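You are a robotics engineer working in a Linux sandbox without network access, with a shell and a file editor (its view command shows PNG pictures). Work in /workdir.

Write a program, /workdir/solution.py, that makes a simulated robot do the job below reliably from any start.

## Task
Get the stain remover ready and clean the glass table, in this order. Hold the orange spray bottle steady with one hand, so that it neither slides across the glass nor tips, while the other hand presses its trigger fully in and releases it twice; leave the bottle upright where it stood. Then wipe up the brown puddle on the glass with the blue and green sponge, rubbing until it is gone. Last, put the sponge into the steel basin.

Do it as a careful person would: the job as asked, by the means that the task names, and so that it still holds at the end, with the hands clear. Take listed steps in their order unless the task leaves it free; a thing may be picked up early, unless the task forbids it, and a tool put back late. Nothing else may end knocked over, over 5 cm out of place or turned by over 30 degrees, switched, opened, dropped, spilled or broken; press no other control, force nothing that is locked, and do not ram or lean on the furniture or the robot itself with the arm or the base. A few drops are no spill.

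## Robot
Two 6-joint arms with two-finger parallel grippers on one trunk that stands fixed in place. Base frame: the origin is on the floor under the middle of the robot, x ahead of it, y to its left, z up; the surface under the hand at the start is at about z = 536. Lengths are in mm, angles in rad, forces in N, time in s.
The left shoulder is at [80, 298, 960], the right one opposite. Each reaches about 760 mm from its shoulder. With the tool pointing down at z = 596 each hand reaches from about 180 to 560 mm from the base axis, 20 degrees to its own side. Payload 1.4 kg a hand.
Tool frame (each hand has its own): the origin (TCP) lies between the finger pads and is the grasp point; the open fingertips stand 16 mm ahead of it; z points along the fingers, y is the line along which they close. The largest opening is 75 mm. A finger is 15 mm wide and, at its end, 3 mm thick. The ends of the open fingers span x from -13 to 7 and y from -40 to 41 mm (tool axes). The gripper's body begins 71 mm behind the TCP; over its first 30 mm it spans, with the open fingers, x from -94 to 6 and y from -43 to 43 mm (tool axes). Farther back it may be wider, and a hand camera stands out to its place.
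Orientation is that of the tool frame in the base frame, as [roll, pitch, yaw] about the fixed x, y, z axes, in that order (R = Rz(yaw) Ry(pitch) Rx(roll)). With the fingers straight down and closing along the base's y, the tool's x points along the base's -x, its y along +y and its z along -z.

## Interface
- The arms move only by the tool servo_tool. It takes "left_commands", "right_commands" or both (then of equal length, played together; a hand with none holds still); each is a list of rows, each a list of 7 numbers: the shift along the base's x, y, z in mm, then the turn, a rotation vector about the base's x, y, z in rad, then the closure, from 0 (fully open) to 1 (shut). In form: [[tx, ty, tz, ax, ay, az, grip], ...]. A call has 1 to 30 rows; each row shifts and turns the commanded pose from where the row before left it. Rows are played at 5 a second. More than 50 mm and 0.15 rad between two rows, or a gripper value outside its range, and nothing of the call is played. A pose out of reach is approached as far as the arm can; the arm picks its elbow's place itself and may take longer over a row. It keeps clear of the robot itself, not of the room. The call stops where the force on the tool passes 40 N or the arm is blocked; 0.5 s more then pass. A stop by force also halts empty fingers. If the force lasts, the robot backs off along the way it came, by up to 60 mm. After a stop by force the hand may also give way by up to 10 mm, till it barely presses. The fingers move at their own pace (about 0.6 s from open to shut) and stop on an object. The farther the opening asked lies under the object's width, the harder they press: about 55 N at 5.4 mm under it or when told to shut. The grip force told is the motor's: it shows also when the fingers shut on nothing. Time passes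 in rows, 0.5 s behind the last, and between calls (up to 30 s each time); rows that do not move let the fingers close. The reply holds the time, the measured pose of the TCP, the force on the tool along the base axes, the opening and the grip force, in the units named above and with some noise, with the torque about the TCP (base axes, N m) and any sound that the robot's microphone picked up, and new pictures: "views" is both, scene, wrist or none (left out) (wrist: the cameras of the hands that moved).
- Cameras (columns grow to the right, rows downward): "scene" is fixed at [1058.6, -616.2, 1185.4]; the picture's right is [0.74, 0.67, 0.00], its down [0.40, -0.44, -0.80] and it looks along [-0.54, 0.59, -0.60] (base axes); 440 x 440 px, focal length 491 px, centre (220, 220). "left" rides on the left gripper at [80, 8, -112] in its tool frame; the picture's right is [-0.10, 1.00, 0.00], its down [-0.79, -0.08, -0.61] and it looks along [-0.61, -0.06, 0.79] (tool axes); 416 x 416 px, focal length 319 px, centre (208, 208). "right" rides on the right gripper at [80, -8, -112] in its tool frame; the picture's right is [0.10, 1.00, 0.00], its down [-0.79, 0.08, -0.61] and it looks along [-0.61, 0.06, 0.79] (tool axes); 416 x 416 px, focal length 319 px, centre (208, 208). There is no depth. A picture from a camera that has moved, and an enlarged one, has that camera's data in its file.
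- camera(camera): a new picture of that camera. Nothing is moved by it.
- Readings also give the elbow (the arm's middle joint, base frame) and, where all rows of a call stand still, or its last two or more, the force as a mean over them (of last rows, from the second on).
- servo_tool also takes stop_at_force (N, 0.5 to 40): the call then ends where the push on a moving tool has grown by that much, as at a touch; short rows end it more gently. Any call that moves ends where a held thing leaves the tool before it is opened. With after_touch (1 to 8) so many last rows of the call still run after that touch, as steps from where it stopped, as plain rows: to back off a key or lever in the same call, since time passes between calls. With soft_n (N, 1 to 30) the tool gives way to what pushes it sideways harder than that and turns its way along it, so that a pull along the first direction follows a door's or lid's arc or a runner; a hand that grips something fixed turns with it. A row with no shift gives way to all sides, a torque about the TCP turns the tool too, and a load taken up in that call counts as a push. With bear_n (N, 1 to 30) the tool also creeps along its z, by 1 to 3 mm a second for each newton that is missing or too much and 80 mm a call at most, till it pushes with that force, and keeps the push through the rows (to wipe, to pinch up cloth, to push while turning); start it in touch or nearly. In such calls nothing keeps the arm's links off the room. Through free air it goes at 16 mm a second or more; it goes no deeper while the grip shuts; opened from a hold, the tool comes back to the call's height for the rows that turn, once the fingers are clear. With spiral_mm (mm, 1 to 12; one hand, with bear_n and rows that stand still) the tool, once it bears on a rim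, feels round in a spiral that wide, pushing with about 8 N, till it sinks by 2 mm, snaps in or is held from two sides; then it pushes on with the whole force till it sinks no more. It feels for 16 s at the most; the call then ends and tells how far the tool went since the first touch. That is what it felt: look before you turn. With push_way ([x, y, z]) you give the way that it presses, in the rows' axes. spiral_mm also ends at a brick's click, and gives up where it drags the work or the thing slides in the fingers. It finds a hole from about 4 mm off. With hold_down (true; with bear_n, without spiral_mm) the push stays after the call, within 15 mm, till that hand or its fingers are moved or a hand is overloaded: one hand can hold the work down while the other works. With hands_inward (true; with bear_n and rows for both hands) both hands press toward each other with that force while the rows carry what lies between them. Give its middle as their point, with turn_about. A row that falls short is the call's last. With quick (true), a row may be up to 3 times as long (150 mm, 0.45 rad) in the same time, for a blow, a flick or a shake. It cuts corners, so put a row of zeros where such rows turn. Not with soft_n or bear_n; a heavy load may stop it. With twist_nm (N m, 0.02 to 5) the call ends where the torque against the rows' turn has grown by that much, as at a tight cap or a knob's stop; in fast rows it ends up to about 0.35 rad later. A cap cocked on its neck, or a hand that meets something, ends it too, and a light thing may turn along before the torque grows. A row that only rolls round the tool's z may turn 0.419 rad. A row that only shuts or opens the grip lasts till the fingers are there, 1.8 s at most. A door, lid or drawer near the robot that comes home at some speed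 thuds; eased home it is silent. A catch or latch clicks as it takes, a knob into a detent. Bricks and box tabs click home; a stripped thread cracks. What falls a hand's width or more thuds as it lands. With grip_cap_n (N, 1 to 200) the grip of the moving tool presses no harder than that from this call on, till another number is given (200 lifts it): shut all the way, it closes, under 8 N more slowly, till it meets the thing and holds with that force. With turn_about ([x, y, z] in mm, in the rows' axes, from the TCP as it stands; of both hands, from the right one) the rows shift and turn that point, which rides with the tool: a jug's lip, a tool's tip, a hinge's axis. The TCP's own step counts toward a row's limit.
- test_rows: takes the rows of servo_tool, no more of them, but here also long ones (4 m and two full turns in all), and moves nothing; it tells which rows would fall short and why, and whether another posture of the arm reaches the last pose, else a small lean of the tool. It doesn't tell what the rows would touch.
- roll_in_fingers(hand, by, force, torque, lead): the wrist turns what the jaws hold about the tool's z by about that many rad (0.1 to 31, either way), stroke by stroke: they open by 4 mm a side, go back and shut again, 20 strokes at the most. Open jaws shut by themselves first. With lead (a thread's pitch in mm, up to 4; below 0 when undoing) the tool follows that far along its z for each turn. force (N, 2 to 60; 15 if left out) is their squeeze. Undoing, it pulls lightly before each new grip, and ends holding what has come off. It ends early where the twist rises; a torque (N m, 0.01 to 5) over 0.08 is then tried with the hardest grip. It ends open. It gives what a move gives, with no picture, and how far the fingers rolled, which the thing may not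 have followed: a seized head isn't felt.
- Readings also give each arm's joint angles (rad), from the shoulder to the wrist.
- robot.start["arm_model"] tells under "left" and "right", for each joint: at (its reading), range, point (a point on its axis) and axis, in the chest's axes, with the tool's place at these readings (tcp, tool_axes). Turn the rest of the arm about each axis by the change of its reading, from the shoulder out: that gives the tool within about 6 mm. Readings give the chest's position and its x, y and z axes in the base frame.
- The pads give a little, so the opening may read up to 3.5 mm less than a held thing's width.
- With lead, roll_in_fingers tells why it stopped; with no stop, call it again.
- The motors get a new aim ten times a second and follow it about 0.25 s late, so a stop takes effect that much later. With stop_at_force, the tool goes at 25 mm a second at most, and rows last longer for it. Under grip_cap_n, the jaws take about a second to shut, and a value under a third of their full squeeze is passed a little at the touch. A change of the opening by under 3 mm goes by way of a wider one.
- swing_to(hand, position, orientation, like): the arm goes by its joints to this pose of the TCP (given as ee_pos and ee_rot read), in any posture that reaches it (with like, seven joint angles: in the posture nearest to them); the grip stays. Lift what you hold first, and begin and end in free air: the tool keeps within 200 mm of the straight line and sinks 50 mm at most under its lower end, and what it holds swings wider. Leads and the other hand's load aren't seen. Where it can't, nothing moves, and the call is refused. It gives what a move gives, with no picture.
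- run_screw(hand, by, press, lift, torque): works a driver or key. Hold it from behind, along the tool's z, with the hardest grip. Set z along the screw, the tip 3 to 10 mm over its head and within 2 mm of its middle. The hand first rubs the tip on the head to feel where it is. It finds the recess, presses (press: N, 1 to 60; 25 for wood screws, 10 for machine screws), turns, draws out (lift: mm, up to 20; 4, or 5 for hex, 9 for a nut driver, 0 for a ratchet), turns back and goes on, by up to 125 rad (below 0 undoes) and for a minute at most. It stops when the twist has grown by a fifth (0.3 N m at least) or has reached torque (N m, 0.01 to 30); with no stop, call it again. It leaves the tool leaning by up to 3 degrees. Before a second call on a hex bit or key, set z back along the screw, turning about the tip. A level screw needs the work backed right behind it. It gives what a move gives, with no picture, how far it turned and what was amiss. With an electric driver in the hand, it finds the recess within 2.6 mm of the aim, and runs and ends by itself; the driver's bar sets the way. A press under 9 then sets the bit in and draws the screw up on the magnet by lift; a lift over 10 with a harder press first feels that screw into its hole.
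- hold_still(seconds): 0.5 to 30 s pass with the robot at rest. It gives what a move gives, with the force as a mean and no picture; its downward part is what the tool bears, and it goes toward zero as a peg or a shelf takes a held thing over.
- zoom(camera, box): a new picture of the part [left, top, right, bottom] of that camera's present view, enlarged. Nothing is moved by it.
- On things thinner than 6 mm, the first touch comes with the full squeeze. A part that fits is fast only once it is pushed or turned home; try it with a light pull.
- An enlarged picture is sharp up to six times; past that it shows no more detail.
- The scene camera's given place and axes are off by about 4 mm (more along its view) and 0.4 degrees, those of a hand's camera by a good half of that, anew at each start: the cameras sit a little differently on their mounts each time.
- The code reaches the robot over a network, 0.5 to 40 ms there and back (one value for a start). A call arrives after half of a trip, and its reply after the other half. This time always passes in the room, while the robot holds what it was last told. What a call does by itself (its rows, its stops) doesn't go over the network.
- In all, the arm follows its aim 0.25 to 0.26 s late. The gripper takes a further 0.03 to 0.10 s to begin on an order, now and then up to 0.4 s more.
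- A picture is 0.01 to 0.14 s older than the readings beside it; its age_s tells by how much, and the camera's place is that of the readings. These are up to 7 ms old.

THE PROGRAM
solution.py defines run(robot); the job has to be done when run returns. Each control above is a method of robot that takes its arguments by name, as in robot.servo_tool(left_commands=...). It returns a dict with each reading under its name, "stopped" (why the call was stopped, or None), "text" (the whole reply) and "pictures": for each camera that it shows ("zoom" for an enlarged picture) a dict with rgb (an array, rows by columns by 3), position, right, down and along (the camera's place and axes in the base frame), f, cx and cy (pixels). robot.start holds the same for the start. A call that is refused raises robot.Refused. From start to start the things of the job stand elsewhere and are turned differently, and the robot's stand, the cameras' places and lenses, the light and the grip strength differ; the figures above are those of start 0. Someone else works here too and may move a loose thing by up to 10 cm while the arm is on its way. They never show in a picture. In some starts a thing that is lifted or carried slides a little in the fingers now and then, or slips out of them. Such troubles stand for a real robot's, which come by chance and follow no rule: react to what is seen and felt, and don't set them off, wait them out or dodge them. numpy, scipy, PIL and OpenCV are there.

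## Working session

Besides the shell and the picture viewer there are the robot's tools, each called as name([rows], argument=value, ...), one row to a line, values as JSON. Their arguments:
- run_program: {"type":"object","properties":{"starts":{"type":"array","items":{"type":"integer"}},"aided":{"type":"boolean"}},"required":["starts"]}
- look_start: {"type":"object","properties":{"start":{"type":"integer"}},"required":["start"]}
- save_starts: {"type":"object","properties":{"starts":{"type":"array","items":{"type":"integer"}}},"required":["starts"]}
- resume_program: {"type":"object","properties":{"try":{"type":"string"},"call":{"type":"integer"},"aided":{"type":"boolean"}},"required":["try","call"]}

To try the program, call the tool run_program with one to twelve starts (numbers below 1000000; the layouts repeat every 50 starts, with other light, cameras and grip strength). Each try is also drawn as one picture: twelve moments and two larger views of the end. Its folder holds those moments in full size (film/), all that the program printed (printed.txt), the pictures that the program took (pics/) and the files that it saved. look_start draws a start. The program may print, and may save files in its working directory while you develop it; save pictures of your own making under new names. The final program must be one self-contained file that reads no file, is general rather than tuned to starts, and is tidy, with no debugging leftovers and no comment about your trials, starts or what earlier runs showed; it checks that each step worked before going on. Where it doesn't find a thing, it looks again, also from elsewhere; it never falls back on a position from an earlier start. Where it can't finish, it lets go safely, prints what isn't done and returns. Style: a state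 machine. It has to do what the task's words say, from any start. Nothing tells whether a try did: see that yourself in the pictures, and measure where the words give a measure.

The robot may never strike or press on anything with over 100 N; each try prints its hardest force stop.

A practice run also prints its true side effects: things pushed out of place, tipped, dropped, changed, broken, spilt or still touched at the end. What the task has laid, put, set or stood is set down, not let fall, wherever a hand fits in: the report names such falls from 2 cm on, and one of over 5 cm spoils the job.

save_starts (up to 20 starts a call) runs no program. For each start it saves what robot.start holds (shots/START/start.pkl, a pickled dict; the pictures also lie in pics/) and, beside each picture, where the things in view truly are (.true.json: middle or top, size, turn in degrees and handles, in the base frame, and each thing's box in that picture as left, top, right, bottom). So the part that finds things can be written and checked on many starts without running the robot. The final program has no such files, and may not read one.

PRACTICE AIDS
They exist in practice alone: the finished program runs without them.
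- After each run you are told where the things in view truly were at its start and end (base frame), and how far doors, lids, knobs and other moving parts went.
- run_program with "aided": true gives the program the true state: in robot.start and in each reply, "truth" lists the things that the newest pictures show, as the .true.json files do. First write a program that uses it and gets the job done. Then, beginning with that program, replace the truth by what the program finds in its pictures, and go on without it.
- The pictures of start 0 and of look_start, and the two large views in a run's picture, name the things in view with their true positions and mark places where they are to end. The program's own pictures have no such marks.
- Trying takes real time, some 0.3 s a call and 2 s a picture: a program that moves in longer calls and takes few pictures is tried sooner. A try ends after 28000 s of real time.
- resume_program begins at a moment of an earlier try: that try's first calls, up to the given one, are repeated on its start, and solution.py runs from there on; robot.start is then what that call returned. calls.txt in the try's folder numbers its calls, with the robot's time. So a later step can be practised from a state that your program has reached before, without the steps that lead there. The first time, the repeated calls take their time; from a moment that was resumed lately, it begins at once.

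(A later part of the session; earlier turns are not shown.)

run_program(starts=[62,59,101,119], aided=true)

```text
start 62: the program ran to its end; ended at 367 s after 323 calls; force stops 0; side effects: sponge was laid on the spill, not wiped over it; picture: runs/053_start62/film.png
truly, at the start (base frame, mm): small spray bottle middle [538.0, 40.0, 648.0], turned -111.0 degrees; small spray bottle trigger middle [548.0, 69.0, 716.0], turned to -0.0 degrees (shut 0.0, open 20.0); sponge middle [544.0, 285.0, 552.0]; steel basin middle [622.0, -297.0, 575.0], turned 121.0 degrees
truly, at the end (base frame, mm): small spray bottle middle [538.0, 40.0, 648.0], turned -111.0 degrees; small spray bottle trigger middle [548.0, 69.0, 716.0], turned to -0.0 degrees (shut 0.0, open 20.0); sponge middle [570.0, 286.0, 552.0]; steel basin middle [622.0, -297.0, 575.0], turned 121.0 degrees; navy trainer middle [521.0, 292.0, 206.0], turned -72.0 degrees; white-soled trainer middle [615.0, 210.0, 209.0], turned -76.0 degrees; navy trainer middle [506.0, 401.0, 206.0], turned -67.0 degrees; white-soled trainer middle [618.0, 98.0, 209.0], turned -79.0 degrees
truly, parts that move: small spray bottle trigger turns from 0 (shut) to 20 (open) degrees: -0 at the start, -0 to -0 on the way, -0 at the end
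GRIP A 0 0 38/10.0 38/10.1 38/9.8 38/9.8 38/10.3 38/9.9
GRIP B 0 0 38/9.8 38/8.4 44/7.1 38/8.6 38/9.6 38/9.8
GRIP C 0 1 37/10.0 37/8.3 37/8.6 37/8.8 38/9.8 38/9.5
GRIP D 0 0 44/7.4 44/6.6 44/6.3 44/6.2 44/7.1 44/6.7
GRIP E 2 2 33/11.3 31/11.2 31/10.8 31/11.1 32/11.7 32/11.9
GRIP A 0 0 38/8.1 38/7.1 38/6.8 38/7.2 38/7.6 38/7.4
GRIP B 3 0 38/9.1 38/9.0 38/9.0 38/9.0 38/9.4 38/9.8
GRIP C 0 0 38/8.8 38/8.9 38/9.3 38/8.7 38/9.8 38/9.4
GRIP D 20 8 47/5.6 40/7.5 42/7.5 46/10.2 40/9.1 42/7.4
GRIP E 1 0 32/12.2 32/12.4 32/12.9 32/12.6 32/14.0 32/13.2
GRIP A 5 0 35/10.7 38/9.4 38/9.3 38/9.8 38/9.8 38/10.3
GRIP B 15 0 35/8.8 38/6.8 38/7.2 38/7.2 38/8.3 38/7.6
GRIP C 0 0 37/10.4 37/9.7 37/9.9 37/9.8 38/11.0 38/9.6
GRIP D 9 0 40/8.7 43/7.5 43/7.6 43/7.4 43/8.3 43/7.7
GRIP E 3 0 32/12.7 32/14.5 32/12.4 32/12.6 32/12.9 32/12.8

start 59: the program ran to its end; ended at 300 s after 262 calls; force stops 0; side effects: none; picture: runs/053_start59/film.png
truly, at the start (base frame, mm): small spray bottle middle [597.0, 39.0, 648.0], turned 55.0 degrees; small spray bottle trigger middle [579.0, 14.0, 716.0], turned to -0.0 degrees (shut 0.0, open 20.0); sponge middle [482.0, 255.0, 552.0]; steel basin middle [467.0, -302.0, 575.0], turned -13.0 degrees
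truly, at the end (base frame, mm): small spray bottle middle [597.0, 39.0, 648.0], turned 55.0 degrees; small spray bottle trigger middle [579.0, 14.0, 716.0], turned to -0.0 degrees (shut 0.0, open 20.0); sponge middle [475.0, 229.0, 552.0]; steel basin middle [467.0, -302.0, 575.0], turned -13.0 degrees; navy trainer middle [521.0, 292.0, 206.0], turned -72.0 degrees; white-soled trainer middle [615.0, 210.0, 209.0], turned -76.0 degrees; navy trainer middle [506.0, 401.0, 206.0], turned -67.0 degrees; white-soled trainer middle [618.0, 98.0, 209.0], turned -79.0 degrees
truly, parts that move: small spray bottle trigger turns from 0 (shut) to 20 (open) degrees: -0 at the start, -0 to -0 on the way, -0 at the end
GRIP A 2 0 38/10.6 38/10.0 38/10.2 38/10.3 38/10.6 38/10.1
GRIP B 2 0 38/9.6 38/8.9 38/9.3 38/9.3 38/9.5 38/9.3
GRIP C 0 0 38/9.2 39/9.0 39/8.8 39/8.8 39/9.2 39/9.0
GRIP D 0 9 44/6.5 44/6.8 44/6.5 44/7.2 44/7.4 44/7.0
GRIP E 1 0 32/11.9 32/12.1 32/11.6 32/11.4 32/12.1 32/11.9
GRIP A 1 0 38/9.6 38/8.2 38/8.5 38/8.7 38/9.4 38/8.8
GRIP B 1 0 38/9.4 38/8.4 38/8.6 38/9.1 38/9.1 38/8.9
GRIP C 0 0 38/9.9 38/9.4 38/8.9 38/9.5 38/10.7 38/10.0
GRIP D 3 0 44/6.9 44/6.5 44/6.6 44/6.6 44/7.5 44/7.5
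GRIP E 1 0 32/11.8 32/11.1 32/11.1 32/11.6 32/12.1 32/11.7
GRIP A 4 4 42/8.3 39/8.8 39/8.8 39/8.8 39/9.7 39/9.1
GRIP B 0 0 38/9.7 38/8.5 38/8.6 38/9.0 39/9.7 38/9.1
GRIP C 0 0 38/9.6 38/9.4 38/9.5 38/8.9 38/10.0 38/10.0
GRIP D 1 0 44/7.9 44/7.5 44/7.5 44/7.4 44/8.5 44/7.9
GRIP E 1 0 32/11.5 32/11.4 32/10.6 32/11.5 32/11.9 32/11.8

start 101: the program ran to its end; ended at 320 s after 288 calls; force stops 0; side effects: none; picture: runs/053_start101/film.png
truly, at the start (base frame, mm): small spray bottle middle [434.0, -18.0, 648.0], turned 135.0 degrees; small spray bottle trigger middle [456.0, -40.0, 716.0], turned to -0.0 degrees (shut 0.0, open 20.0); sponge middle [524.0, 149.0, 552.0]; steel basin middle [487.0, -317.0, 575.0], turned -162.0 degrees
truly, at the end (base frame, mm): small spray bottle middle [434.0, -18.0, 648.0], turned 135.0 degrees; small spray bottle trigger middle [456.0, -40.0, 716.0], turned to -0.0 degrees (shut 0.0, open 20.0); sponge middle [548.0, 123.0, 552.0]; steel basin middle [487.0, -317.0, 575.0], turned -162.0 degrees; white-soled trainer middle [618.0, 98.0, 209.0], turned -79.0 degrees; white-soled trainer middle [615.0, 210.0, 209.0], turned -76.0 degrees; navy trainer middle [521.0, 292.0, 206.0], turned -72.0 degrees
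truly, parts that move: small spray bottle trigger turns from 0 (shut) to 20 (open) degrees: -0 at the start, -0 to -0 on the way, -0 at the end
GRIP A 1 1 37/9.9 37/9.1 38/8.6 38/9.1 38/9.8 38/9.2
GRIP B 12 0 34/9.8 38/7.4 38/7.6 38/7.9 38/8.5 38/8.1
GRIP C 0 0 38/8.4 38/7.5 38/7.6 38/7.4 38/8.7 38/7.6
GRIP D 0 0 44/7.2 43/6.1 43/6.2 43/6.3 43/7.0 43/6.1
GRIP E 7 1 30/12.9 30/11.6 30/11.8 30/12.1 36/9.3 32/10.6
GRIP A 5 0 38/8.4 38/7.8 38/8.1 38/8.0 38/8.8 38/8.3
GRIP B 0 0 37/8.8 38/7.9 38/8.1 38/7.5 38/8.8 38/8.1
GRIP C 0 0 38/8.7 38/7.7 38/7.3 38/8.4 38/8.8 38/8.2
GRIP D 3 2 42/7.6 46/8.9 43/6.6 43/5.8 44/6.6 44/6.5
GRIP E 1 0 32/11.5 32/11.1 32/10.7 32/10.6 32/12.0 32/11.5
GRIP A 0 0 38/8.9 38/7.7 38/7.7 38/8.0 38/8.8 38/8.1
GRIP B 0 0 38/9.2 38/8.6 38/7.9 38/8.0 38/8.9 38/8.7
GRIP C 0 0 38/9.2 38/8.5 38/8.9 38/8.5 38/9.2 38/8.9
GRIP D 5 0 44/6.1 44/5.2 44/5.3 44/4.9 44/6.8 44/5.7
GRIP E 3 0 32/10.9 32/10.2 32/9.8 32/10.1 32/11.2 32/11.3

start 119: the program ran to its end; ended at 314 s after 276 calls; force stops 0; side effects: none; picture: runs/053_start119/film.png
truly, at the start (base frame, mm): small spray bottle middle [472.0, -128.0, 648.0], turned 38.0 degrees; small spray bottle trigger middle [448.0, -146.0, 716.0], turned to -0.0 degrees (shut 0.0, open 20.0); sponge middle [423.0, 320.0, 552.0]; steel basin middle [713.0, -282.0, 575.0], turned 147.0 degrees
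truly, at the end (base frame, mm): small spray bottle middle [472.0, -128.0, 648.0], turned 38.0 degrees; small spray bottle trigger middle [448.0, -146.0, 716.0], turned to -0.0 degrees (shut 0.0, open 20.0); sponge middle [441.0, 318.0, 552.0]; steel basin middle [713.0, -282.0, 575.0], turned 147.0 degrees; white-soled trainer middle [651.0, 174.0, 209.0], turned -76.0 degrees
truly, parts that move: small spray bottle trigger turns from 0 (shut) to 20 (open) degrees: -0 at the start, -0 to -0 on the way, -0 at the end
GRIP A 1 0 38/10.1 38/9.6 38/9.8 38/10.1 38/10.9 37/9.9
GRIP B 2 0 38/9.6 39/9.1 39/9.3 39/9.3 38/10.5 38/9.8
GRIP C 0 0 38/10.3 38/9.5 38/9.4 38/9.8 38/9.9 38/9.6
GRIP D 3 0 41/8.8 43/7.7 42/8.1 42/2.7 41/8.8 42/7.4
GRIP E 5 0 32/12.7 32/13.0 32/12.3 32/12.6 32/13.5 32/12.6
GRIP A 1 0 38/10.2 37/9.8 37/9.4 37/9.3 38/11.0 38/10.4
GRIP B 2 0 40/18.1 40/8.3 40/9.3 40/8.7 40/9.7 40/9.3
GRIP C 0 0 38/10.6 38/9.3 38/9.3 38/9.3 38/10.0 38/9.6
GRIP D 6 4 41/9.8 41/8.7 41/8.2 41/8.4 45/7.3 47/6.3
GRIP E 2 0 32/12.9 32/12.2 32/12.0 32/12.1 32/13.0 32/13.2
GRIP A 12 0 38/9.8 38/9.4 38/9.5 38/9.6 38/10.5 38/10.6
GRIP B 4 0 41/10.3 40/8.6 40/8.5 40/8.4 40/9.8 40/8.8
GRIP C 0 0 38/9.8 38/9.1 38/9.0 38/9.3 38/10.1 38/9.5
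GRIP D 2 4 41/9.5 41/9.0 41/8.0 44/5.6 41/9.3 42/8.9
GRIP E 1 0 32/12.5 32/12.0 32/11.5 32/11.7 32/12.6 32/12.4
```

```bash
cd /workdir; wc -l src/*; cat src/00_head* src/10_geometry* src/20_arm*
```

```text
    7 src/00_head.py
  101 src/10_geometry.py
  197 src/20_arm.py
  362 src/30_vision.py
  133 src/40_finding.py
  300 src/50_motion.py
  177 src/60_grasps.py
  137 src/62_sponge.py
  164 src/65_scout.py
  351 src/70_job.py
 1929 total
"""Prime a spray bottle with two hands, wipe up a puddle with a sponge and put the sponge into a basin.

The scene camera finds the things. Each hand then homes in with its own camera by fitting the thing's outline,
which also tells how far the soft arm lies from where it reads. The job itself is the state machine `Job`.
Lengths are in mm, angles in rad and forces in N, in the robot's base frame unless told otherwise.
"""

import collections
import contextlib
import enum
import functools
import itertools
import operator
import re
from dataclasses import dataclass, replace

import cv2
import numpy as np
from scipy.optimize import least_squares
from scipy.spatial import ConvexHull
from scipy.spatial.distance import cdist
from scipy.spatial.transform import Rotation

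TABLE_Z = 536.0
X, Y, UP = np.eye(3)
last = operator.itemgetter(-1)


# --------------------------------------------------------------------------- geometry

def pose(rotation=None, position=(0, 0, 0)):
    """A 4 x 4 rigid transform."""
    result = np.eye(4)
    if rotation is not None:
        result[:3, :3] = rotation
    result[:3, 3] = position
    return result


def turn(vector):
    return Rotation.from_rotvec(np.asarray(vector, float)).as_matrix()


def turn_between(first, second):
    """The rotation vector that takes the first pose's axes to the second's."""
    return Rotation.from_matrix(second[:3, :3] @ first[:3, :3].T).as_rotvec()


def tool_axes(z, x):
    return np.column_stack([x, np.cross(z, x), z])


def apply(transform, points):
    return np.asarray(points, float) @ transform[:3, :3].T + transform[:3, 3]


def swung(transform, pivot, first, second, share=1.0):
    """The pose turned about the pivot by this share of the turn that takes the first direction to the second."""
    axis = np.cross(first, second)
    size = np.linalg.norm(axis) + 1e-12
    rotation = turn(share * np.arctan2(size, np.dot(first, second)) * axis / size)
    return pose(rotation, pivot - rotation @ pivot) @ transform


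def shifted(transform, offset):
    return pose(transform[:3, :3], transform[:3, 3] + offset)


def backed(tool, distance):
    """The tool pose drawn back along its fingers."""
    return shifted(tool, -distance * tool[:3, 2])


def raised(transform, height):
    return shifted(transform, height * UP)


def standing(x, y, yaw):
    return pose(turn(yaw * UP), (x, y, TABLE_Z))


def pointing_down(position, yaw=0.0):
    return pose(turn(yaw * UP) @ tool_axes(-UP, -X), position)


def levelled(place, pivot):
    """Where a thing stands on the table, if it shows at this place to a camera that leans about the pivot."""
    upright = swung(place, pivot, place[:3, 2], UP)
    return standing(*upright[:2, 3], heading(upright))


def heading(transform):
    return np.arctan2(transform[1, 0], transform[0, 0])


def between(first, second, share):
    return pose(turn(share * turn_between(first, second)) @ first[:3, :3],
                first[:3, 3] + share * (second[:3, 3] - first[:3, 3]))


def distance(first, second):
    return float(np.linalg.norm(first[:3, 3] - second[:3, 3]))


def angle(first, second):
    return float(np.linalg.norm(turn_between(first, second)))


# --------------------------------------------------------------------------- arm model

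JOINTS = [0, 1, 3, 4, 5, 6]
OPEN = 75.0


def hand_balls(opening, side):
    """Balls (x, y, z, radius) that cover a hand, in its tool frame; the first four are the fingertips."""
    finger = [(1, 2, 10, 7), (-4, 3, -4, 11), (-4, 6, -26, 12), (-26, 6, -28, 12),
              (-8, 14, -55, 17), (-42, 14, -56, 17), (-78, 14, -62, 17)]
    balls = [(x, s * (opening / 2 + y), z, r) for x, y, z, r in finger for s in (-1, 1)]
    balls += [(x, y, -82, 20) for x in (-12, -44, -76) for y in (-25, 25)]
    balls += [(-44, 0, -115, 32), (-82, 0, -104, 18), (-44, 0, -160, 35),
              (15, 0, -128, 10), (48, 4 * side, -127, 12), (85, 8 * side, -126, 19)]
    return np.array(balls, float)


class Arm:
    """Closed-form kinematics of one arm: base yaw, three pitch joints, wrist yaw and roll."""

    UPPER, FORE, FORE_BEND = 264.0, 252.2, np.arctan2(60, 245)
    SHOULDER, LINK, WRIST = 20.0, 74.0, np.array([-44.0, 0.0, -166.3])
    STEADY_SPAN = UPPER + FORE - 3
    HOUSING = np.array([(-70, 0, 0, 35), (-66, 0, -18, 33), (-35, 0, -4, 39), (0, 0, -36, 36)], float)

    def __init__(self, start, name):
        model = start["arm_model"][name]
        self.side = 1 if name == "left" else -1
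        self.low, self.high = np.array(model["range"])[JOINTS].T
        self.root = np.array(start["chest position"]) + [*model["point"][0][:2], 0.0]

    def solve(self, tool):
        """The joint angles for a tool pose, and the room (rad) left to the limits and to a stretched, unsteady arm."""
        x, z = tool[:3, 0], tool[:3, 2]
        wrist = apply(tool, self.WRIST) - self.root
        azimuth = np.arctan2(wrist[1], wrist[0])
        out = np.array([np.cos(azimuth), np.sin(azimuth), 0.0])
        pitch = np.arctan2(-z[2], z @ out)
        yaw = np.arcsin(np.clip(z[1] * out[0] - z[0] * out[1], -1, 1))
        reach = np.hypot(wrist[0], wrist[1]) - self.SHOULDER - self.LINK * np.cos(pitch)
        rise = wrist[2] + self.LINK * np.sin(pitch)
        span = np.hypot(reach, rise)
        a, b = self.UPPER, self.FORE
        shoulder = np.pi / 2 - np.arctan2(rise, reach) - np.arccos(
            np.clip((a * a + span * span - b * b) / (2 * a * span), -1, 1))
        elbow = self.FORE_BEND + np.arccos(np.clip((span * span - a * a - b * b) / (2 * a * b), -1, 1))
        under = -np.sin(pitch) * out - np.cos(pitch) * UP
        roll = np.arctan2(np.cross(under, x) @ z, under @ x)
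        q = np.array([-self.side * azimuth, shoulder, elbow, pitch - shoulder - elbow + np.pi / 2,
                      np.pi / 2 + self.side * yaw, -self.side * roll])
        room = min((q - self.low).min(), (self.high - q).min(), (self.STEADY_SPAN - span) / 100, 1.45 - abs(yaw))
        return q, room

    def nearest(self, tool):
        """The joint angles for a tool pose, which may lean a little at the edge of the reach; else None."""
        q, room = self.solve(tool)
        if room > 0.04:
            return q

        def misfit(trial):
            reached = self.tool(trial)
            return np.concatenate([reached[:3, 3] - tool[:3, 3], 40 * turn_between(reached, tool)])

        low, high = self.low + 0.04, self.high - 0.04
        low[2] = self.FORE_BEND + 0.3
        fit = least_squares(misfit, np.clip(q, low, high), bounds=(low, high))
        return fit.x if np.linalg.norm(fit.fun) < 10 else None

    def chain(self, q):
        """The tool pose, the pose of the wrist's housing, and shoulder, elbow, forearm corner and bend as points."""
        azimuth = -self.side * q[0]
        out = np.array([np.cos(azimuth), np.sin(azimuth), 0.0])
        left = np.array([-out[1], out[0], 0.0])

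        def along(pitch):
            return np.cos(pitch) * out - np.sin(pitch) * UP

        fore = q[1] + q[2] - np.pi / 2
        pitch, yaw, roll = fore + q[3], self.side * (q[4] - np.pi / 2), -self.side * q[5]
        shoulder = self.root + self.SHOULDER * out
        elbow = shoulder + self.UPPER * along(q[1] - np.pi / 2)
        bend = elbow + self.FORE * along(fore - self.FORE_BEND)
        wrist = bend + self.LINK * along(pitch)
        z, under = np.cos(yaw) * along(pitch) + np.sin(yaw) * left, along(pitch + np.pi / 2)
        axes = tool_axes(z, np.cos(roll) * under + np.sin(roll) * np.cross(z, under))
        housing, corner = pose(tool_axes(along(pitch), under), wrist), bend - 200 * along(fore)
        return pose(axes, wrist - axes @ self.WRIST), housing, (shoulder, elbow, corner, bend)

    def tool(self, q):
        return self.chain(q)[0]

    def slack(self, q):
        """How far (rad) friction lets each joint trail its aim; at the shoulder that grows with the reach."""
        reach = np.linalg.norm((apply(self.tool(q), self.WRIST) - self.root)[:2])
        return np.array([3.0, 3.6 + 0.0225 * reach, 6.5, 3.3, 3.0, 5.0]) / 1000

    def inward(self, place):
        """The level direction from this place toward the shoulder."""
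        way = (self.root - place[:3, 3]) * [1, 1, 0]
        return way / np.linalg.norm(way)

    def balls(self, q, opening=OPEN, load=None):
        """Balls that cover the hand, what it holds (given in the tool frame) and the links."""
        tool, housing, (shoulder, elbow, corner, bend) = self.chain(q)
        hand = hand_balls(opening, self.side)
        if load is not None:
            hand = np.vstack([hand, load])
        links = [(*bend, 46), (*elbow, 52)]
        links += [(*(bend + s * (corner - bend)), 40) for s in (0.25, 0.5, 0.75, 1.0)]
        links += [(*(elbow + s * (shoulder - elbow)), 48) for s in (0.25, 0.5)]
        return np.vstack([placed(tool, hand), placed(housing, self.HOUSING), links])


def placed(transform, balls):
    return np.column_stack([apply(transform, balls[:, :3]), balls[:, 3]])


def gaps(balls, obstacles):
    """How far each obstacle ball is from the nearest of these balls."""
    return (cdist(balls[:, :3], obstacles[:, :3]) - balls[:, None, 3]).min(0) - obstacles[:, 3]


def clearances(balls, obstacles):
    """The room to each obstacle ball, and then to the table, its sides and the robot's chest and column."""
    centres, radii = balls[:, :3], balls[:, 3]
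    table = centres[:, 2] - TABLE_Z
    sides = 560 - np.abs(centres[:, 1])
    chest = np.linalg.norm(np.maximum(np.abs(centres - (20, 0, 838)) - (150, 430, 38), 0), axis=1)
    column = np.hypot(centres[:, 0], centres[:, 1]) - 85
    return np.concatenate([gaps(balls, obstacles), [(room - radii).min() for room in (table, sides, chest, column)]])


def unblocked(eye, points, balls):
    """Which points show from the eye past these balls."""
    rays, centres = points - eye, balls[:, :3] - eye
    outside = np.linalg.norm(centres, axis=1) > balls[:, 3] + 5
    shares = np.clip(rays @ centres.T / (rays ** 2).sum(1)[:, None], 0, 1)
    misses = np.linalg.norm(shares[..., None] * rays[:, None] - centres, axis=2)
    return ~((misses < balls[:, 3]) & outside).any(1)


def plan_routes(arm, begin, end, clearance, margin=25.0):
    """Routes from begin to end, each as joint angles in small steps, along which `clearance(q)` keeps the margin.

    An obstacle that is nearer than the margin to an end of the route may be that near close to this end.
    """
    def leg(first, second):
        steps = int(np.abs(second - first).max() / 0.04) + 1
        return [first + (second - first) * k / steps for k in range(1, steps + 1)]

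    ends = [(arm.tool(q), clearance(q)) for q in (begin, end)]

    def is_clear(q):
        tool = arm.tool(q)
        needed = np.min([room - 2 + 0.15 * distance(tool, at) for at, room in ends], axis=0)
        return (clearance(q) >= np.minimum(needed, margin)).all()

    def near(tool, height, inwards):
        for inward in inwards:
            q, room = arm.solve(shifted(tool, height * UP + inward * arm.inward(tool)))
            if room > 0.05:
                return [q]
        return []

    def over(*heights):
        return [q for (at, _), height in zip(ends, heights) if height for q in near(at, height, (0, 40, 80))]

    def grow(tree, target):
        """Extends the nearest branch toward the target as far as that is clear, and gives the branch."""
        branch = min(tree, key=lambda stops: np.linalg.norm(stops[-1] - target))
        steps = list(itertools.takewhile(is_clear, leg(branch[-1], target)))
        tree += [[*branch, q] for q in steps[::-4]]
        return [*branch, *steps[-1:]]

    def shortened(stops):
        """The fewest of these stops, without the first and the last, that keep the route clear."""
        reach = next(k for k in range(len(stops) - 1, 0, -1) if k == 1 or all(map(is_clear, leg(stops[0], stops[k]))))
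        return [] if reach == len(stops) - 1 else [stops[reach], *shortened(stops[reach:])]

    def detours():
        yield from (over(*heights) for heights in ((0, 0), (0, 60), (60, 0), (60, 60)))
        for inward, shares in itertools.product((50, -50, 100, -100, 150), ([0.5], [0.25, 0.75])):
            yield [q for s in shares for q in near(arm.tool(begin + s * (end - begin)), 0, [inward])]
        yield from (over(*heights) for heights in ((0, 130), (130, 0), (130, 130), (220, 220), (300, 300)))
        chance, trees = np.random.default_rng(0), ([[begin]], [[end]])
        for attempt in range(1500):
            target = begin + chance.uniform(-0.1, 1.1) * (end - begin) + chance.normal(0, 0.2 + attempt % 500 / 1200, 6)
            if arm.solve(arm.tool(target))[1] > 0.1 and (np.clip(target, arm.low, arm.high) == target).all():
                first = grow(trees[attempt % 2], target)
                second = grow(trees[1 - attempt % 2], first[-1])
                if np.allclose(first[-1], second[-1]):
                    yield shortened(second + first[-2::-1] if attempt % 2 else first + second[-2::-1])

    for stops in detours():
        path = [q for a, b in itertools.pairwise([begin, *stops, end]) for q in leg(a, b)]
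        if all(map(is_clear, [*stops, *path[::2], *path[1::2]])):
            yield path
```

```bash
cd /workdir; cat src/70_job*
```

```text
# --------------------------------------------------------------------------- the job

class State(enum.Enum):
    SURVEY = "finding the things"
    AIM = "bringing both hands to the bottle"
    HOLD = "taking hold of the bottle"
    PINCH = "reaching for the trigger"
    PUMP = "working the trigger"
    RELEASE = "letting go of the bottle"
    FIND_PUDDLE = "finding the puddle"
    PICK = "picking up the sponge"
    WIPE = "wiping"
    HAND_OVER = "setting the sponge down for the other hand"
    INSPECT = "looking for remains"
    STOW = "putting the sponge into the basin"
    VERIFY = "checking the result"
    DONE = "done"


class Job:
    """Each state checks its own work and names the next. After a setback the hands let go and survey anew."""

    PRESSES, MOST_WIPES, MOST_VISITS, MOST_SETBACKS = 2, 5, 20, 5

    def __init__(self, robot):
        self.rig = Rig(robot)
        self.scout = Scout(self.rig)
        self.retreats, self.attempts = {}, {}
        self.holder = self.presser = self.hold = self.pinch = self.bottle_seen = None
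        self.carrier = self.picked_at = self.region = self.stains = None
        self.presses = self.wipes = 0
        self.bottle_stayed, self.rubbed, self.stowed = True, False, False

    def run(self):
        steps = {State.SURVEY: self.survey, State.AIM: self.aim, State.HOLD: self.take_hold,
                 State.PINCH: self.reach_trigger, State.PUMP: self.pump, State.RELEASE: self.release,
                 State.FIND_PUDDLE: self.find_puddle, State.PICK: self.pick, State.WIPE: self.wipe,
                 State.HAND_OVER: self.hand_over, State.INSPECT: self.inspect, State.STOW: self.stow,
                 State.VERIFY: self.verify}
        state, visits, setbacks = State.SURVEY, collections.Counter(), collections.Counter()
        while state is not State.DONE and visits[state] < self.MOST_VISITS and setbacks[state] < self.MOST_SETBACKS:
            visits[state] += 1
            try:
                state = steps[state]()
            except Setback as setback:
                print(f"Setback while {state.value}: {setback}")
                setbacks[state] += 1
                self.recover()
                state = State.SURVEY
        self.let_go()
        self.report()

    def recover(self):
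        """Notes the grasps that were tried, so that others come first next time, and takes the hands away."""
        for hand in [*self.attempts]:
            hand.tried.append(self.attempts.pop(hand))
        with contextlib.suppress(Setback):
            self.scout.glance()
        self.let_go()

    def report(self):
        aims = {"the trigger is not pressed twice": self.presses == self.PRESSES,
                "the bottle has not stayed in its place": self.bottle_stayed,
                "the puddle is not gone": self.stains is not None and not len(self.stains),
                "the sponge is not in the basin": self.stowed}
        missed = [text for text, met in aims.items() if not met]
        print("Not done: " + "; ".join(missed) + "." if missed else "The job is done.")

    # ---- moves that several states share

    def come_near(self, hand, thing, grasp, spared=()):
        """Brings the hand to where it sees the whole thing, clear of the spared balls, and corrects it by that.

        Tells whether the thing has kept its place; if the scene camera shows it elsewhere, that place is noted.
        """
        tool, obstacles = thing.place @ grasp.tool, self.scout.obstacles()
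        self.attempts[hand] = tool
        crowd = np.vstack([obstacles, self.rig.other(hand).balls(), *spared])
        ways = reachable(hand, viewpoints(hand, thing, tool), pose(), 0, OPEN, crowd, least_room=0.03, least_gap=4)
        hand.travel_to_first([way.grasp.tool for way in ways], obstacles)
        sighted = self.scout.sight_again(thing)
        if sighted and thing.offset(sighted.place) > 15:
            thing.place = sighted.place
            return False
        seen = hand.recognise(thing.shape, thing.place)
        if not sighted and thing.offset(levelled(seen, hand.tool[:3, 3])) > 35 + 5 * len(hand.tried):
            raise Setback("the thing has been moved")
        hand.correct(seen, thing.place)
        return True

    def home_in(self, hand, thing, grasp, standoffs, leeway):
        """Steers the open hand onto the grasp by its camera, and gives the place at which it sees the thing."""
        tool = self.attempts[hand] = thing.place @ grasp.tool
        hand.travel(backed(tool, standoffs[0] + 15), self.scout.obstacles())
        self.retreats[hand] = -55 * tool[:3, 2]
        seen = hand.recognise(thing.shape, thing.place)
        if distance(seen @ grasp.tool, tool) > 35:
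            raise Setback("the thing has been moved")
        for standoff in (*standoffs, 0):
            hand.glide(backed(seen @ grasp.tool, standoff), 8, tolerance=1.0 + 0.02 * standoff)
            seen = hand.recognise(thing.shape, seen, roughly=False)
        return hand.settle(thing.shape, seen, grasp.tool, leeway)

    def set_down(self, hand, tool):
        """Lowers the sponge till it bears at this tool pose, opens the hand and lifts that clear."""
        shape, grasp = hand.load.shape, hand.load.grasp
        hand.glide(raised(tool, 10))
        hand.glide(raised(tool, -4), 4, touching=True)
        self.scout.sponge = Thing(shape, tool @ np.linalg.inv(grasp))
        self.back_off(hand)
        self.scout.park(hand)

    def back_off(self, hand):
        """Opens the hand and draws it back from what it is at."""
        hand.load = None
        if hand in self.retreats:
            retreat = self.retreats.pop(hand)
            hand.rest()
            hand.set_jaws(OPEN)
            hand.withdraw(retreat)

    def let_go(self):
        """Sets down what is held and takes the hands away, the one that came last first; parks the upper first."""
        for hand in [*reversed(self.retreats)]:
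            with contextlib.suppress(Setback):
                if hand.load and hand.holds():
                    hand.withdraw(20 * UP)
                    hand.travel(raised(self.picked_at, LIFT), self.scout.obstacles())
                    self.set_down(hand, self.picked_at)
            with contextlib.suppress(Setback):
                if hand.load and hand.holds():
                    hand.glide(raised(hand.tool, self.picked_at[2, 3] - hand.tool[2, 3]), 4, touching=True)
            with contextlib.suppress(Setback):
                self.back_off(hand)
        for hand in 2 * sorted(self.rig.hands, key=lambda hand: -apply(hand.tool, Arm.WRIST)[2]):
            with contextlib.suppress(Setback):
                self.scout.park(hand)

    def check_grip(self, hand):
        if not hand.holds():
            raise Setback(f"the sponge is not in the {hand.name} hand")

    # ---- states

    def survey(self):
        for hand in self.rig.hands:
            self.scout.park(hand)
        self.scout.find_bottle()
        self.scout.find_basin()
        self.scout.find_sponge()
        if self.presses < self.PRESSES:
            return State.AIM
        return State.FIND_PUDDLE if self.region is None else State.INSPECT if self.rubbed else State.PICK

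    def aim(self):
        """Shares out the work and brings both hands near, the pressing one first, since the other may bar its way."""
        self.let_go()
        bottle, obstacles = self.scout.bottle, self.scout.obstacles(but=self.scout.bottle)
        plans = [(holder, presser, *plan) for holder, presser in itertools.permutations(self.rig.hands)
                 for plan in plan_pumping(holder, presser, bottle.place, obstacles)]
        if not plans:
            raise Setback("the hands do not both reach the bottle")
        self.holder, self.presser, self.hold, self.pinch, _ = max(plans, key=last)
        way_in = (bottle.place @ self.hold.grasp.tool)[:3, 2]
        approach = [self.hold.balls - [*back * way_in, 0] for back in (0, 35, 70)]
        for hand, grasp, spared in ((self.presser, self.pinch, approach), (self.holder, self.hold.grasp, [])):
            if not self.come_near(hand, bottle, grasp, spared):
                return State.AIM
        return State.HOLD

    def take_hold(self):
        """Refines the plan, now that the cameras have told how the arms truly lie, and grips the spray head."""
        hand, bottle, waiting = self.holder, self.scout.bottle, self.presser.balls()
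        plans = plan_pumping(hand, self.presser, bottle.place, self.scout.obstacles(but=bottle))
        plans = [(hold, pinch, score - 3 * angle(hold.grasp.tool, self.hold.grasp.tool) -
                  3 * angle(pinch.tool, self.pinch.tool))
                 for hold, pinch, score in plans if gaps(hold.balls, waiting).min() > 10]
        self.hold, self.pinch, _ = max(plans, key=last, default=(self.hold, self.pinch, 0))
        hand.correct(self.home_in(hand, bottle, self.hold.grasp, (40,), HOLD_LEEWAY), bottle.place)
        hand.rest()
        hand.set_jaws(0, force=50)
        self.check_hold()
        return State.PINCH

    def check_hold(self):
        if abs(self.holder.opening - HEAD_WIDTH) > 4 or self.holder.squeeze < 10:
            raise Setback("the bottle is not held by its head")

    def reach_trigger(self):
        """Chooses the pinch anew, now that both arms' true places are known, and puts the fingers round it."""
        hand, bottle = self.presser, self.scout.bottle
        hand.correct(hand.recognise(BOTTLE, bottle.place), bottle.place)
        hold = replace(self.hold, balls=self.holder.balls(), read=self.holder.arm.balls(self.holder.q, HEAD_WIDTH))
        options = teamed(hold, pinches_beside(hand, bottle.place, self.scout.obstacles(but=bottle)))
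        options.sort(key=lambda option: 3 * angle(option[0].tool, self.pinch.tool) - last(option))
        self.pinch = next((pinch for pinch, _ in options[:20] if hand.can_enter(bottle.place @ pinch.tool)), self.pinch)
        self.bottle_seen = self.home_in(hand, bottle, self.pinch, (40, 22), PINCH_LEEWAY)
        return State.PUMP

    def work_trigger(self, widths, spans):
        """Takes the fingers through these widths, and the hand along as the spans over neck and trigger ask."""
        hand, pinch = self.presser, self.pinch
        tools = [shifted(pinch.tool, (span - pinch.released) / 2 * pinch.across) for span in spans]
        hand.follow([hand.joints_for(self.bottle_seen @ tool) for tool in tools],
                    [closure_for(width) for width in widths], touching=True, lead=0.9, grip_cap_n=45)

    def squeeze_trigger(self):
        """Shuts the fingers in steps of over 3 mm, since the jaws reach a nearer width by way of a wider one."""
        pinch = self.pinch
        self.presser.set_jaws(pinch.released + 6)
        widths = np.append(np.arange(pinch.released + 1, 34, -5), 30)
        self.work_trigger(widths, np.clip(widths + 1.5, pinch.pressed - 1, pinch.released))

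    def ease_trigger(self):
        """Opens the fingers with the hand ahead of them, or the trigger's spring would push the bottle along.

        They pause at the released width, at which the rear finger still keeps the neck in its place.
        """
        pinch = self.pinch
        travel = (pinch.released - pinch.pressed) * np.array([1, 2, 3, 3, 3, 3, 3]) / 3
        spans = np.minimum(pinch.pressed + travel + 4.5, pinch.released + 2)
        self.work_trigger([30, 30, *self.presser.opening + travel, OPEN],
                          [pinch.pressed + 1, pinch.pressed + 1, *spans, spans[-1]])

    def pump(self):
        hand, pinch = self.presser, self.pinch
        self.check_hold()
        self.squeeze_trigger()
        fully_in = hand.squeeze > 25 and 35 < hand.opening < pinch.pressed + 1.5
        self.presses += fully_in
        self.ease_trigger()
        if not fully_in:
            raise Setback("the trigger did not go fully in")
        if hand.opening < pinch.released + 4:
            raise Setback("the trigger is not released")
        if self.presses == self.PRESSES:
            return State.RELEASE
        seen = hand.recognise(BOTTLE, self.bottle_seen, roughly=False)
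        if distance(seen @ pinch.tool, self.bottle_seen @ pinch.tool) > 4:
            self.bottle_seen = hand.settle(BOTTLE, seen, pinch.tool, PINCH_LEEWAY)
        return State.PUMP

    def release(self):
        self.back_off(self.presser)
        self.back_off(self.holder)
        stood = self.scout.bottle.place
        seen = self.holder.recognise(BOTTLE, stood)
        self.bottle_stayed = distance(seen, stood) < 15 and angle(seen, stood) < 0.2
        self.let_go()
        return State.FIND_PUDDLE if self.bottle_stayed else State.SURVEY

    def find_puddle(self):
        self.region, self.stains = self.scout.find_puddle()
        return State.PICK

    def plan_wipe(self, hand, load, points):
        margin = max(24 - 4 * self.wipes, 10)
        return plan_wipe(hand, load, points, self.scout.obstacles(but=self.scout.sponge), margin)

    def plan_stowing(self, hand, load):
        return plan_stowing(hand, load, self.scout.basin, self.scout.obstacles(but=self.scout.sponge))

    def pick(self):
        sponge, obstacles = self.scout.sponge, self.scout.obstacles(but=self.scout.sponge)
        if len(self.stains) and self.wipes < self.MOST_WIPES:
            then, use = State.WIPE, functools.partial(self.plan_wipe, points=self.stains[::4])
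        else:
            then, use = State.STOW, self.plan_stowing
        plan = plan_pick(self.rig.hands, sponge, obstacles, use)
        if not plan:
            then, plan = State.HAND_OVER, plan_pick(self.rig.hands, sponge, obstacles, lambda hand, load: [0])
        if not plan:
            raise Setback("no hand reaches the sponge")
        hand, grasp, _ = plan
        self.scout.park(self.rig.other(hand))
        if not self.come_near(hand, sponge, grasp) or hand.room(sponge.place @ grasp.tool) < 0.03:
            return State.PICK
        seen = self.home_in(hand, sponge, grasp, (35,), SPONGE_LEEWAY)
        hand.rest()
        hand.level_on(seen)
        self.carrier, self.picked_at, self.retreats[hand] = hand, hand.tool, 70 * UP
        hand.set_jaws(held_width(sponge.shape), force=200)
        hand.load, self.scout.sponge = grasp.load, None
        hand.withdraw(LIFT * UP)
        self.check_grip(hand)
        return then

    def wipe(self):
        hand, points = self.carrier, self.stains
        self.scout.glance()
        depth = min(7 + 3 * self.wipes, 14)
        for _ in range(3):
            plan = self.plan_wipe(hand, hand.load, points) if len(points) else None
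            if not plan or not plan[1].any():
                break
            tools, covered, _ = plan
            hand.travel(raised(tools[0], LIFT), self.scout.obstacles())
            hand.glide(raised(tools[0], 8))
            hand.glide(raised(tools[0], -depth), 4, touching=True)
            hand.follow([hand.joints_for(raised(tool, -depth)) for tool in tools], touching=True)
            hand.glide(raised(tools[-1], LIFT))
            self.check_grip(hand)
            points = points[~covered]
        self.wipes, self.rubbed = self.wipes + 1, True
        return State.HAND_OVER

    def hand_over(self):
        giver, scout = self.carrier, self.scout
        taker, obstacles = self.rig.other(giver), scout.obstacles()
        takings = list(sponge_grasps(giver.load.shape, leans=[0]))
        takings = [replace(grasp, merit=grasp.merit + last(plan)) for grasp in takings
                   if (plan := self.plan_stowing(taker, grasp.load))] or takings
        wet = Stains.GRID[self.region]
        ground = np.vstack([wet, apply(scout.basin.place, ring(0, 60, 60)), scout.bottle.place[:3, 3],
                            self.picked_at[:3, 3]])
        places = plan_handover(giver, taker, takings, ground, wet, obstacles)
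        above = giver.travel_to_first([raised(place @ giver.load.grasp, LIFT) for place in places], obstacles)
        self.check_grip(giver)
        self.set_down(giver, raised(above, -LIFT))
        scout.find_sponge()
        return State.INSPECT

    def inspect(self):
        self.stains, self.rubbed = self.scout.find_remains(self.region), False
        return State.PICK

    def stow(self):
        hand, scout = self.carrier, self.scout
        basin = scout.basin
        plan = self.plan_stowing(hand, hand.load)
        if not plan:
            raise Setback(f"the {hand.name} hand does not reach into the basin")
        hand.travel(raised(plan[0], OVER_RIM), scout.obstacles())
        self.check_grip(hand)
        scout.glance()
        if distance(scout.basin.place, basin.place) > 15:
            return State.STOW
        self.retreats[hand] = OVER_RIM * UP
        self.set_down(hand, plan[0])
        return State.VERIFY

    def verify(self):
        self.scout.glance()
        self.stowed = self.scout.sponge_is_in_basin()
        if not self.stowed:
            raise Setback("the sponge does not show in the basin")
        return State.DONE


def run(robot):
    Job(robot).run()
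```

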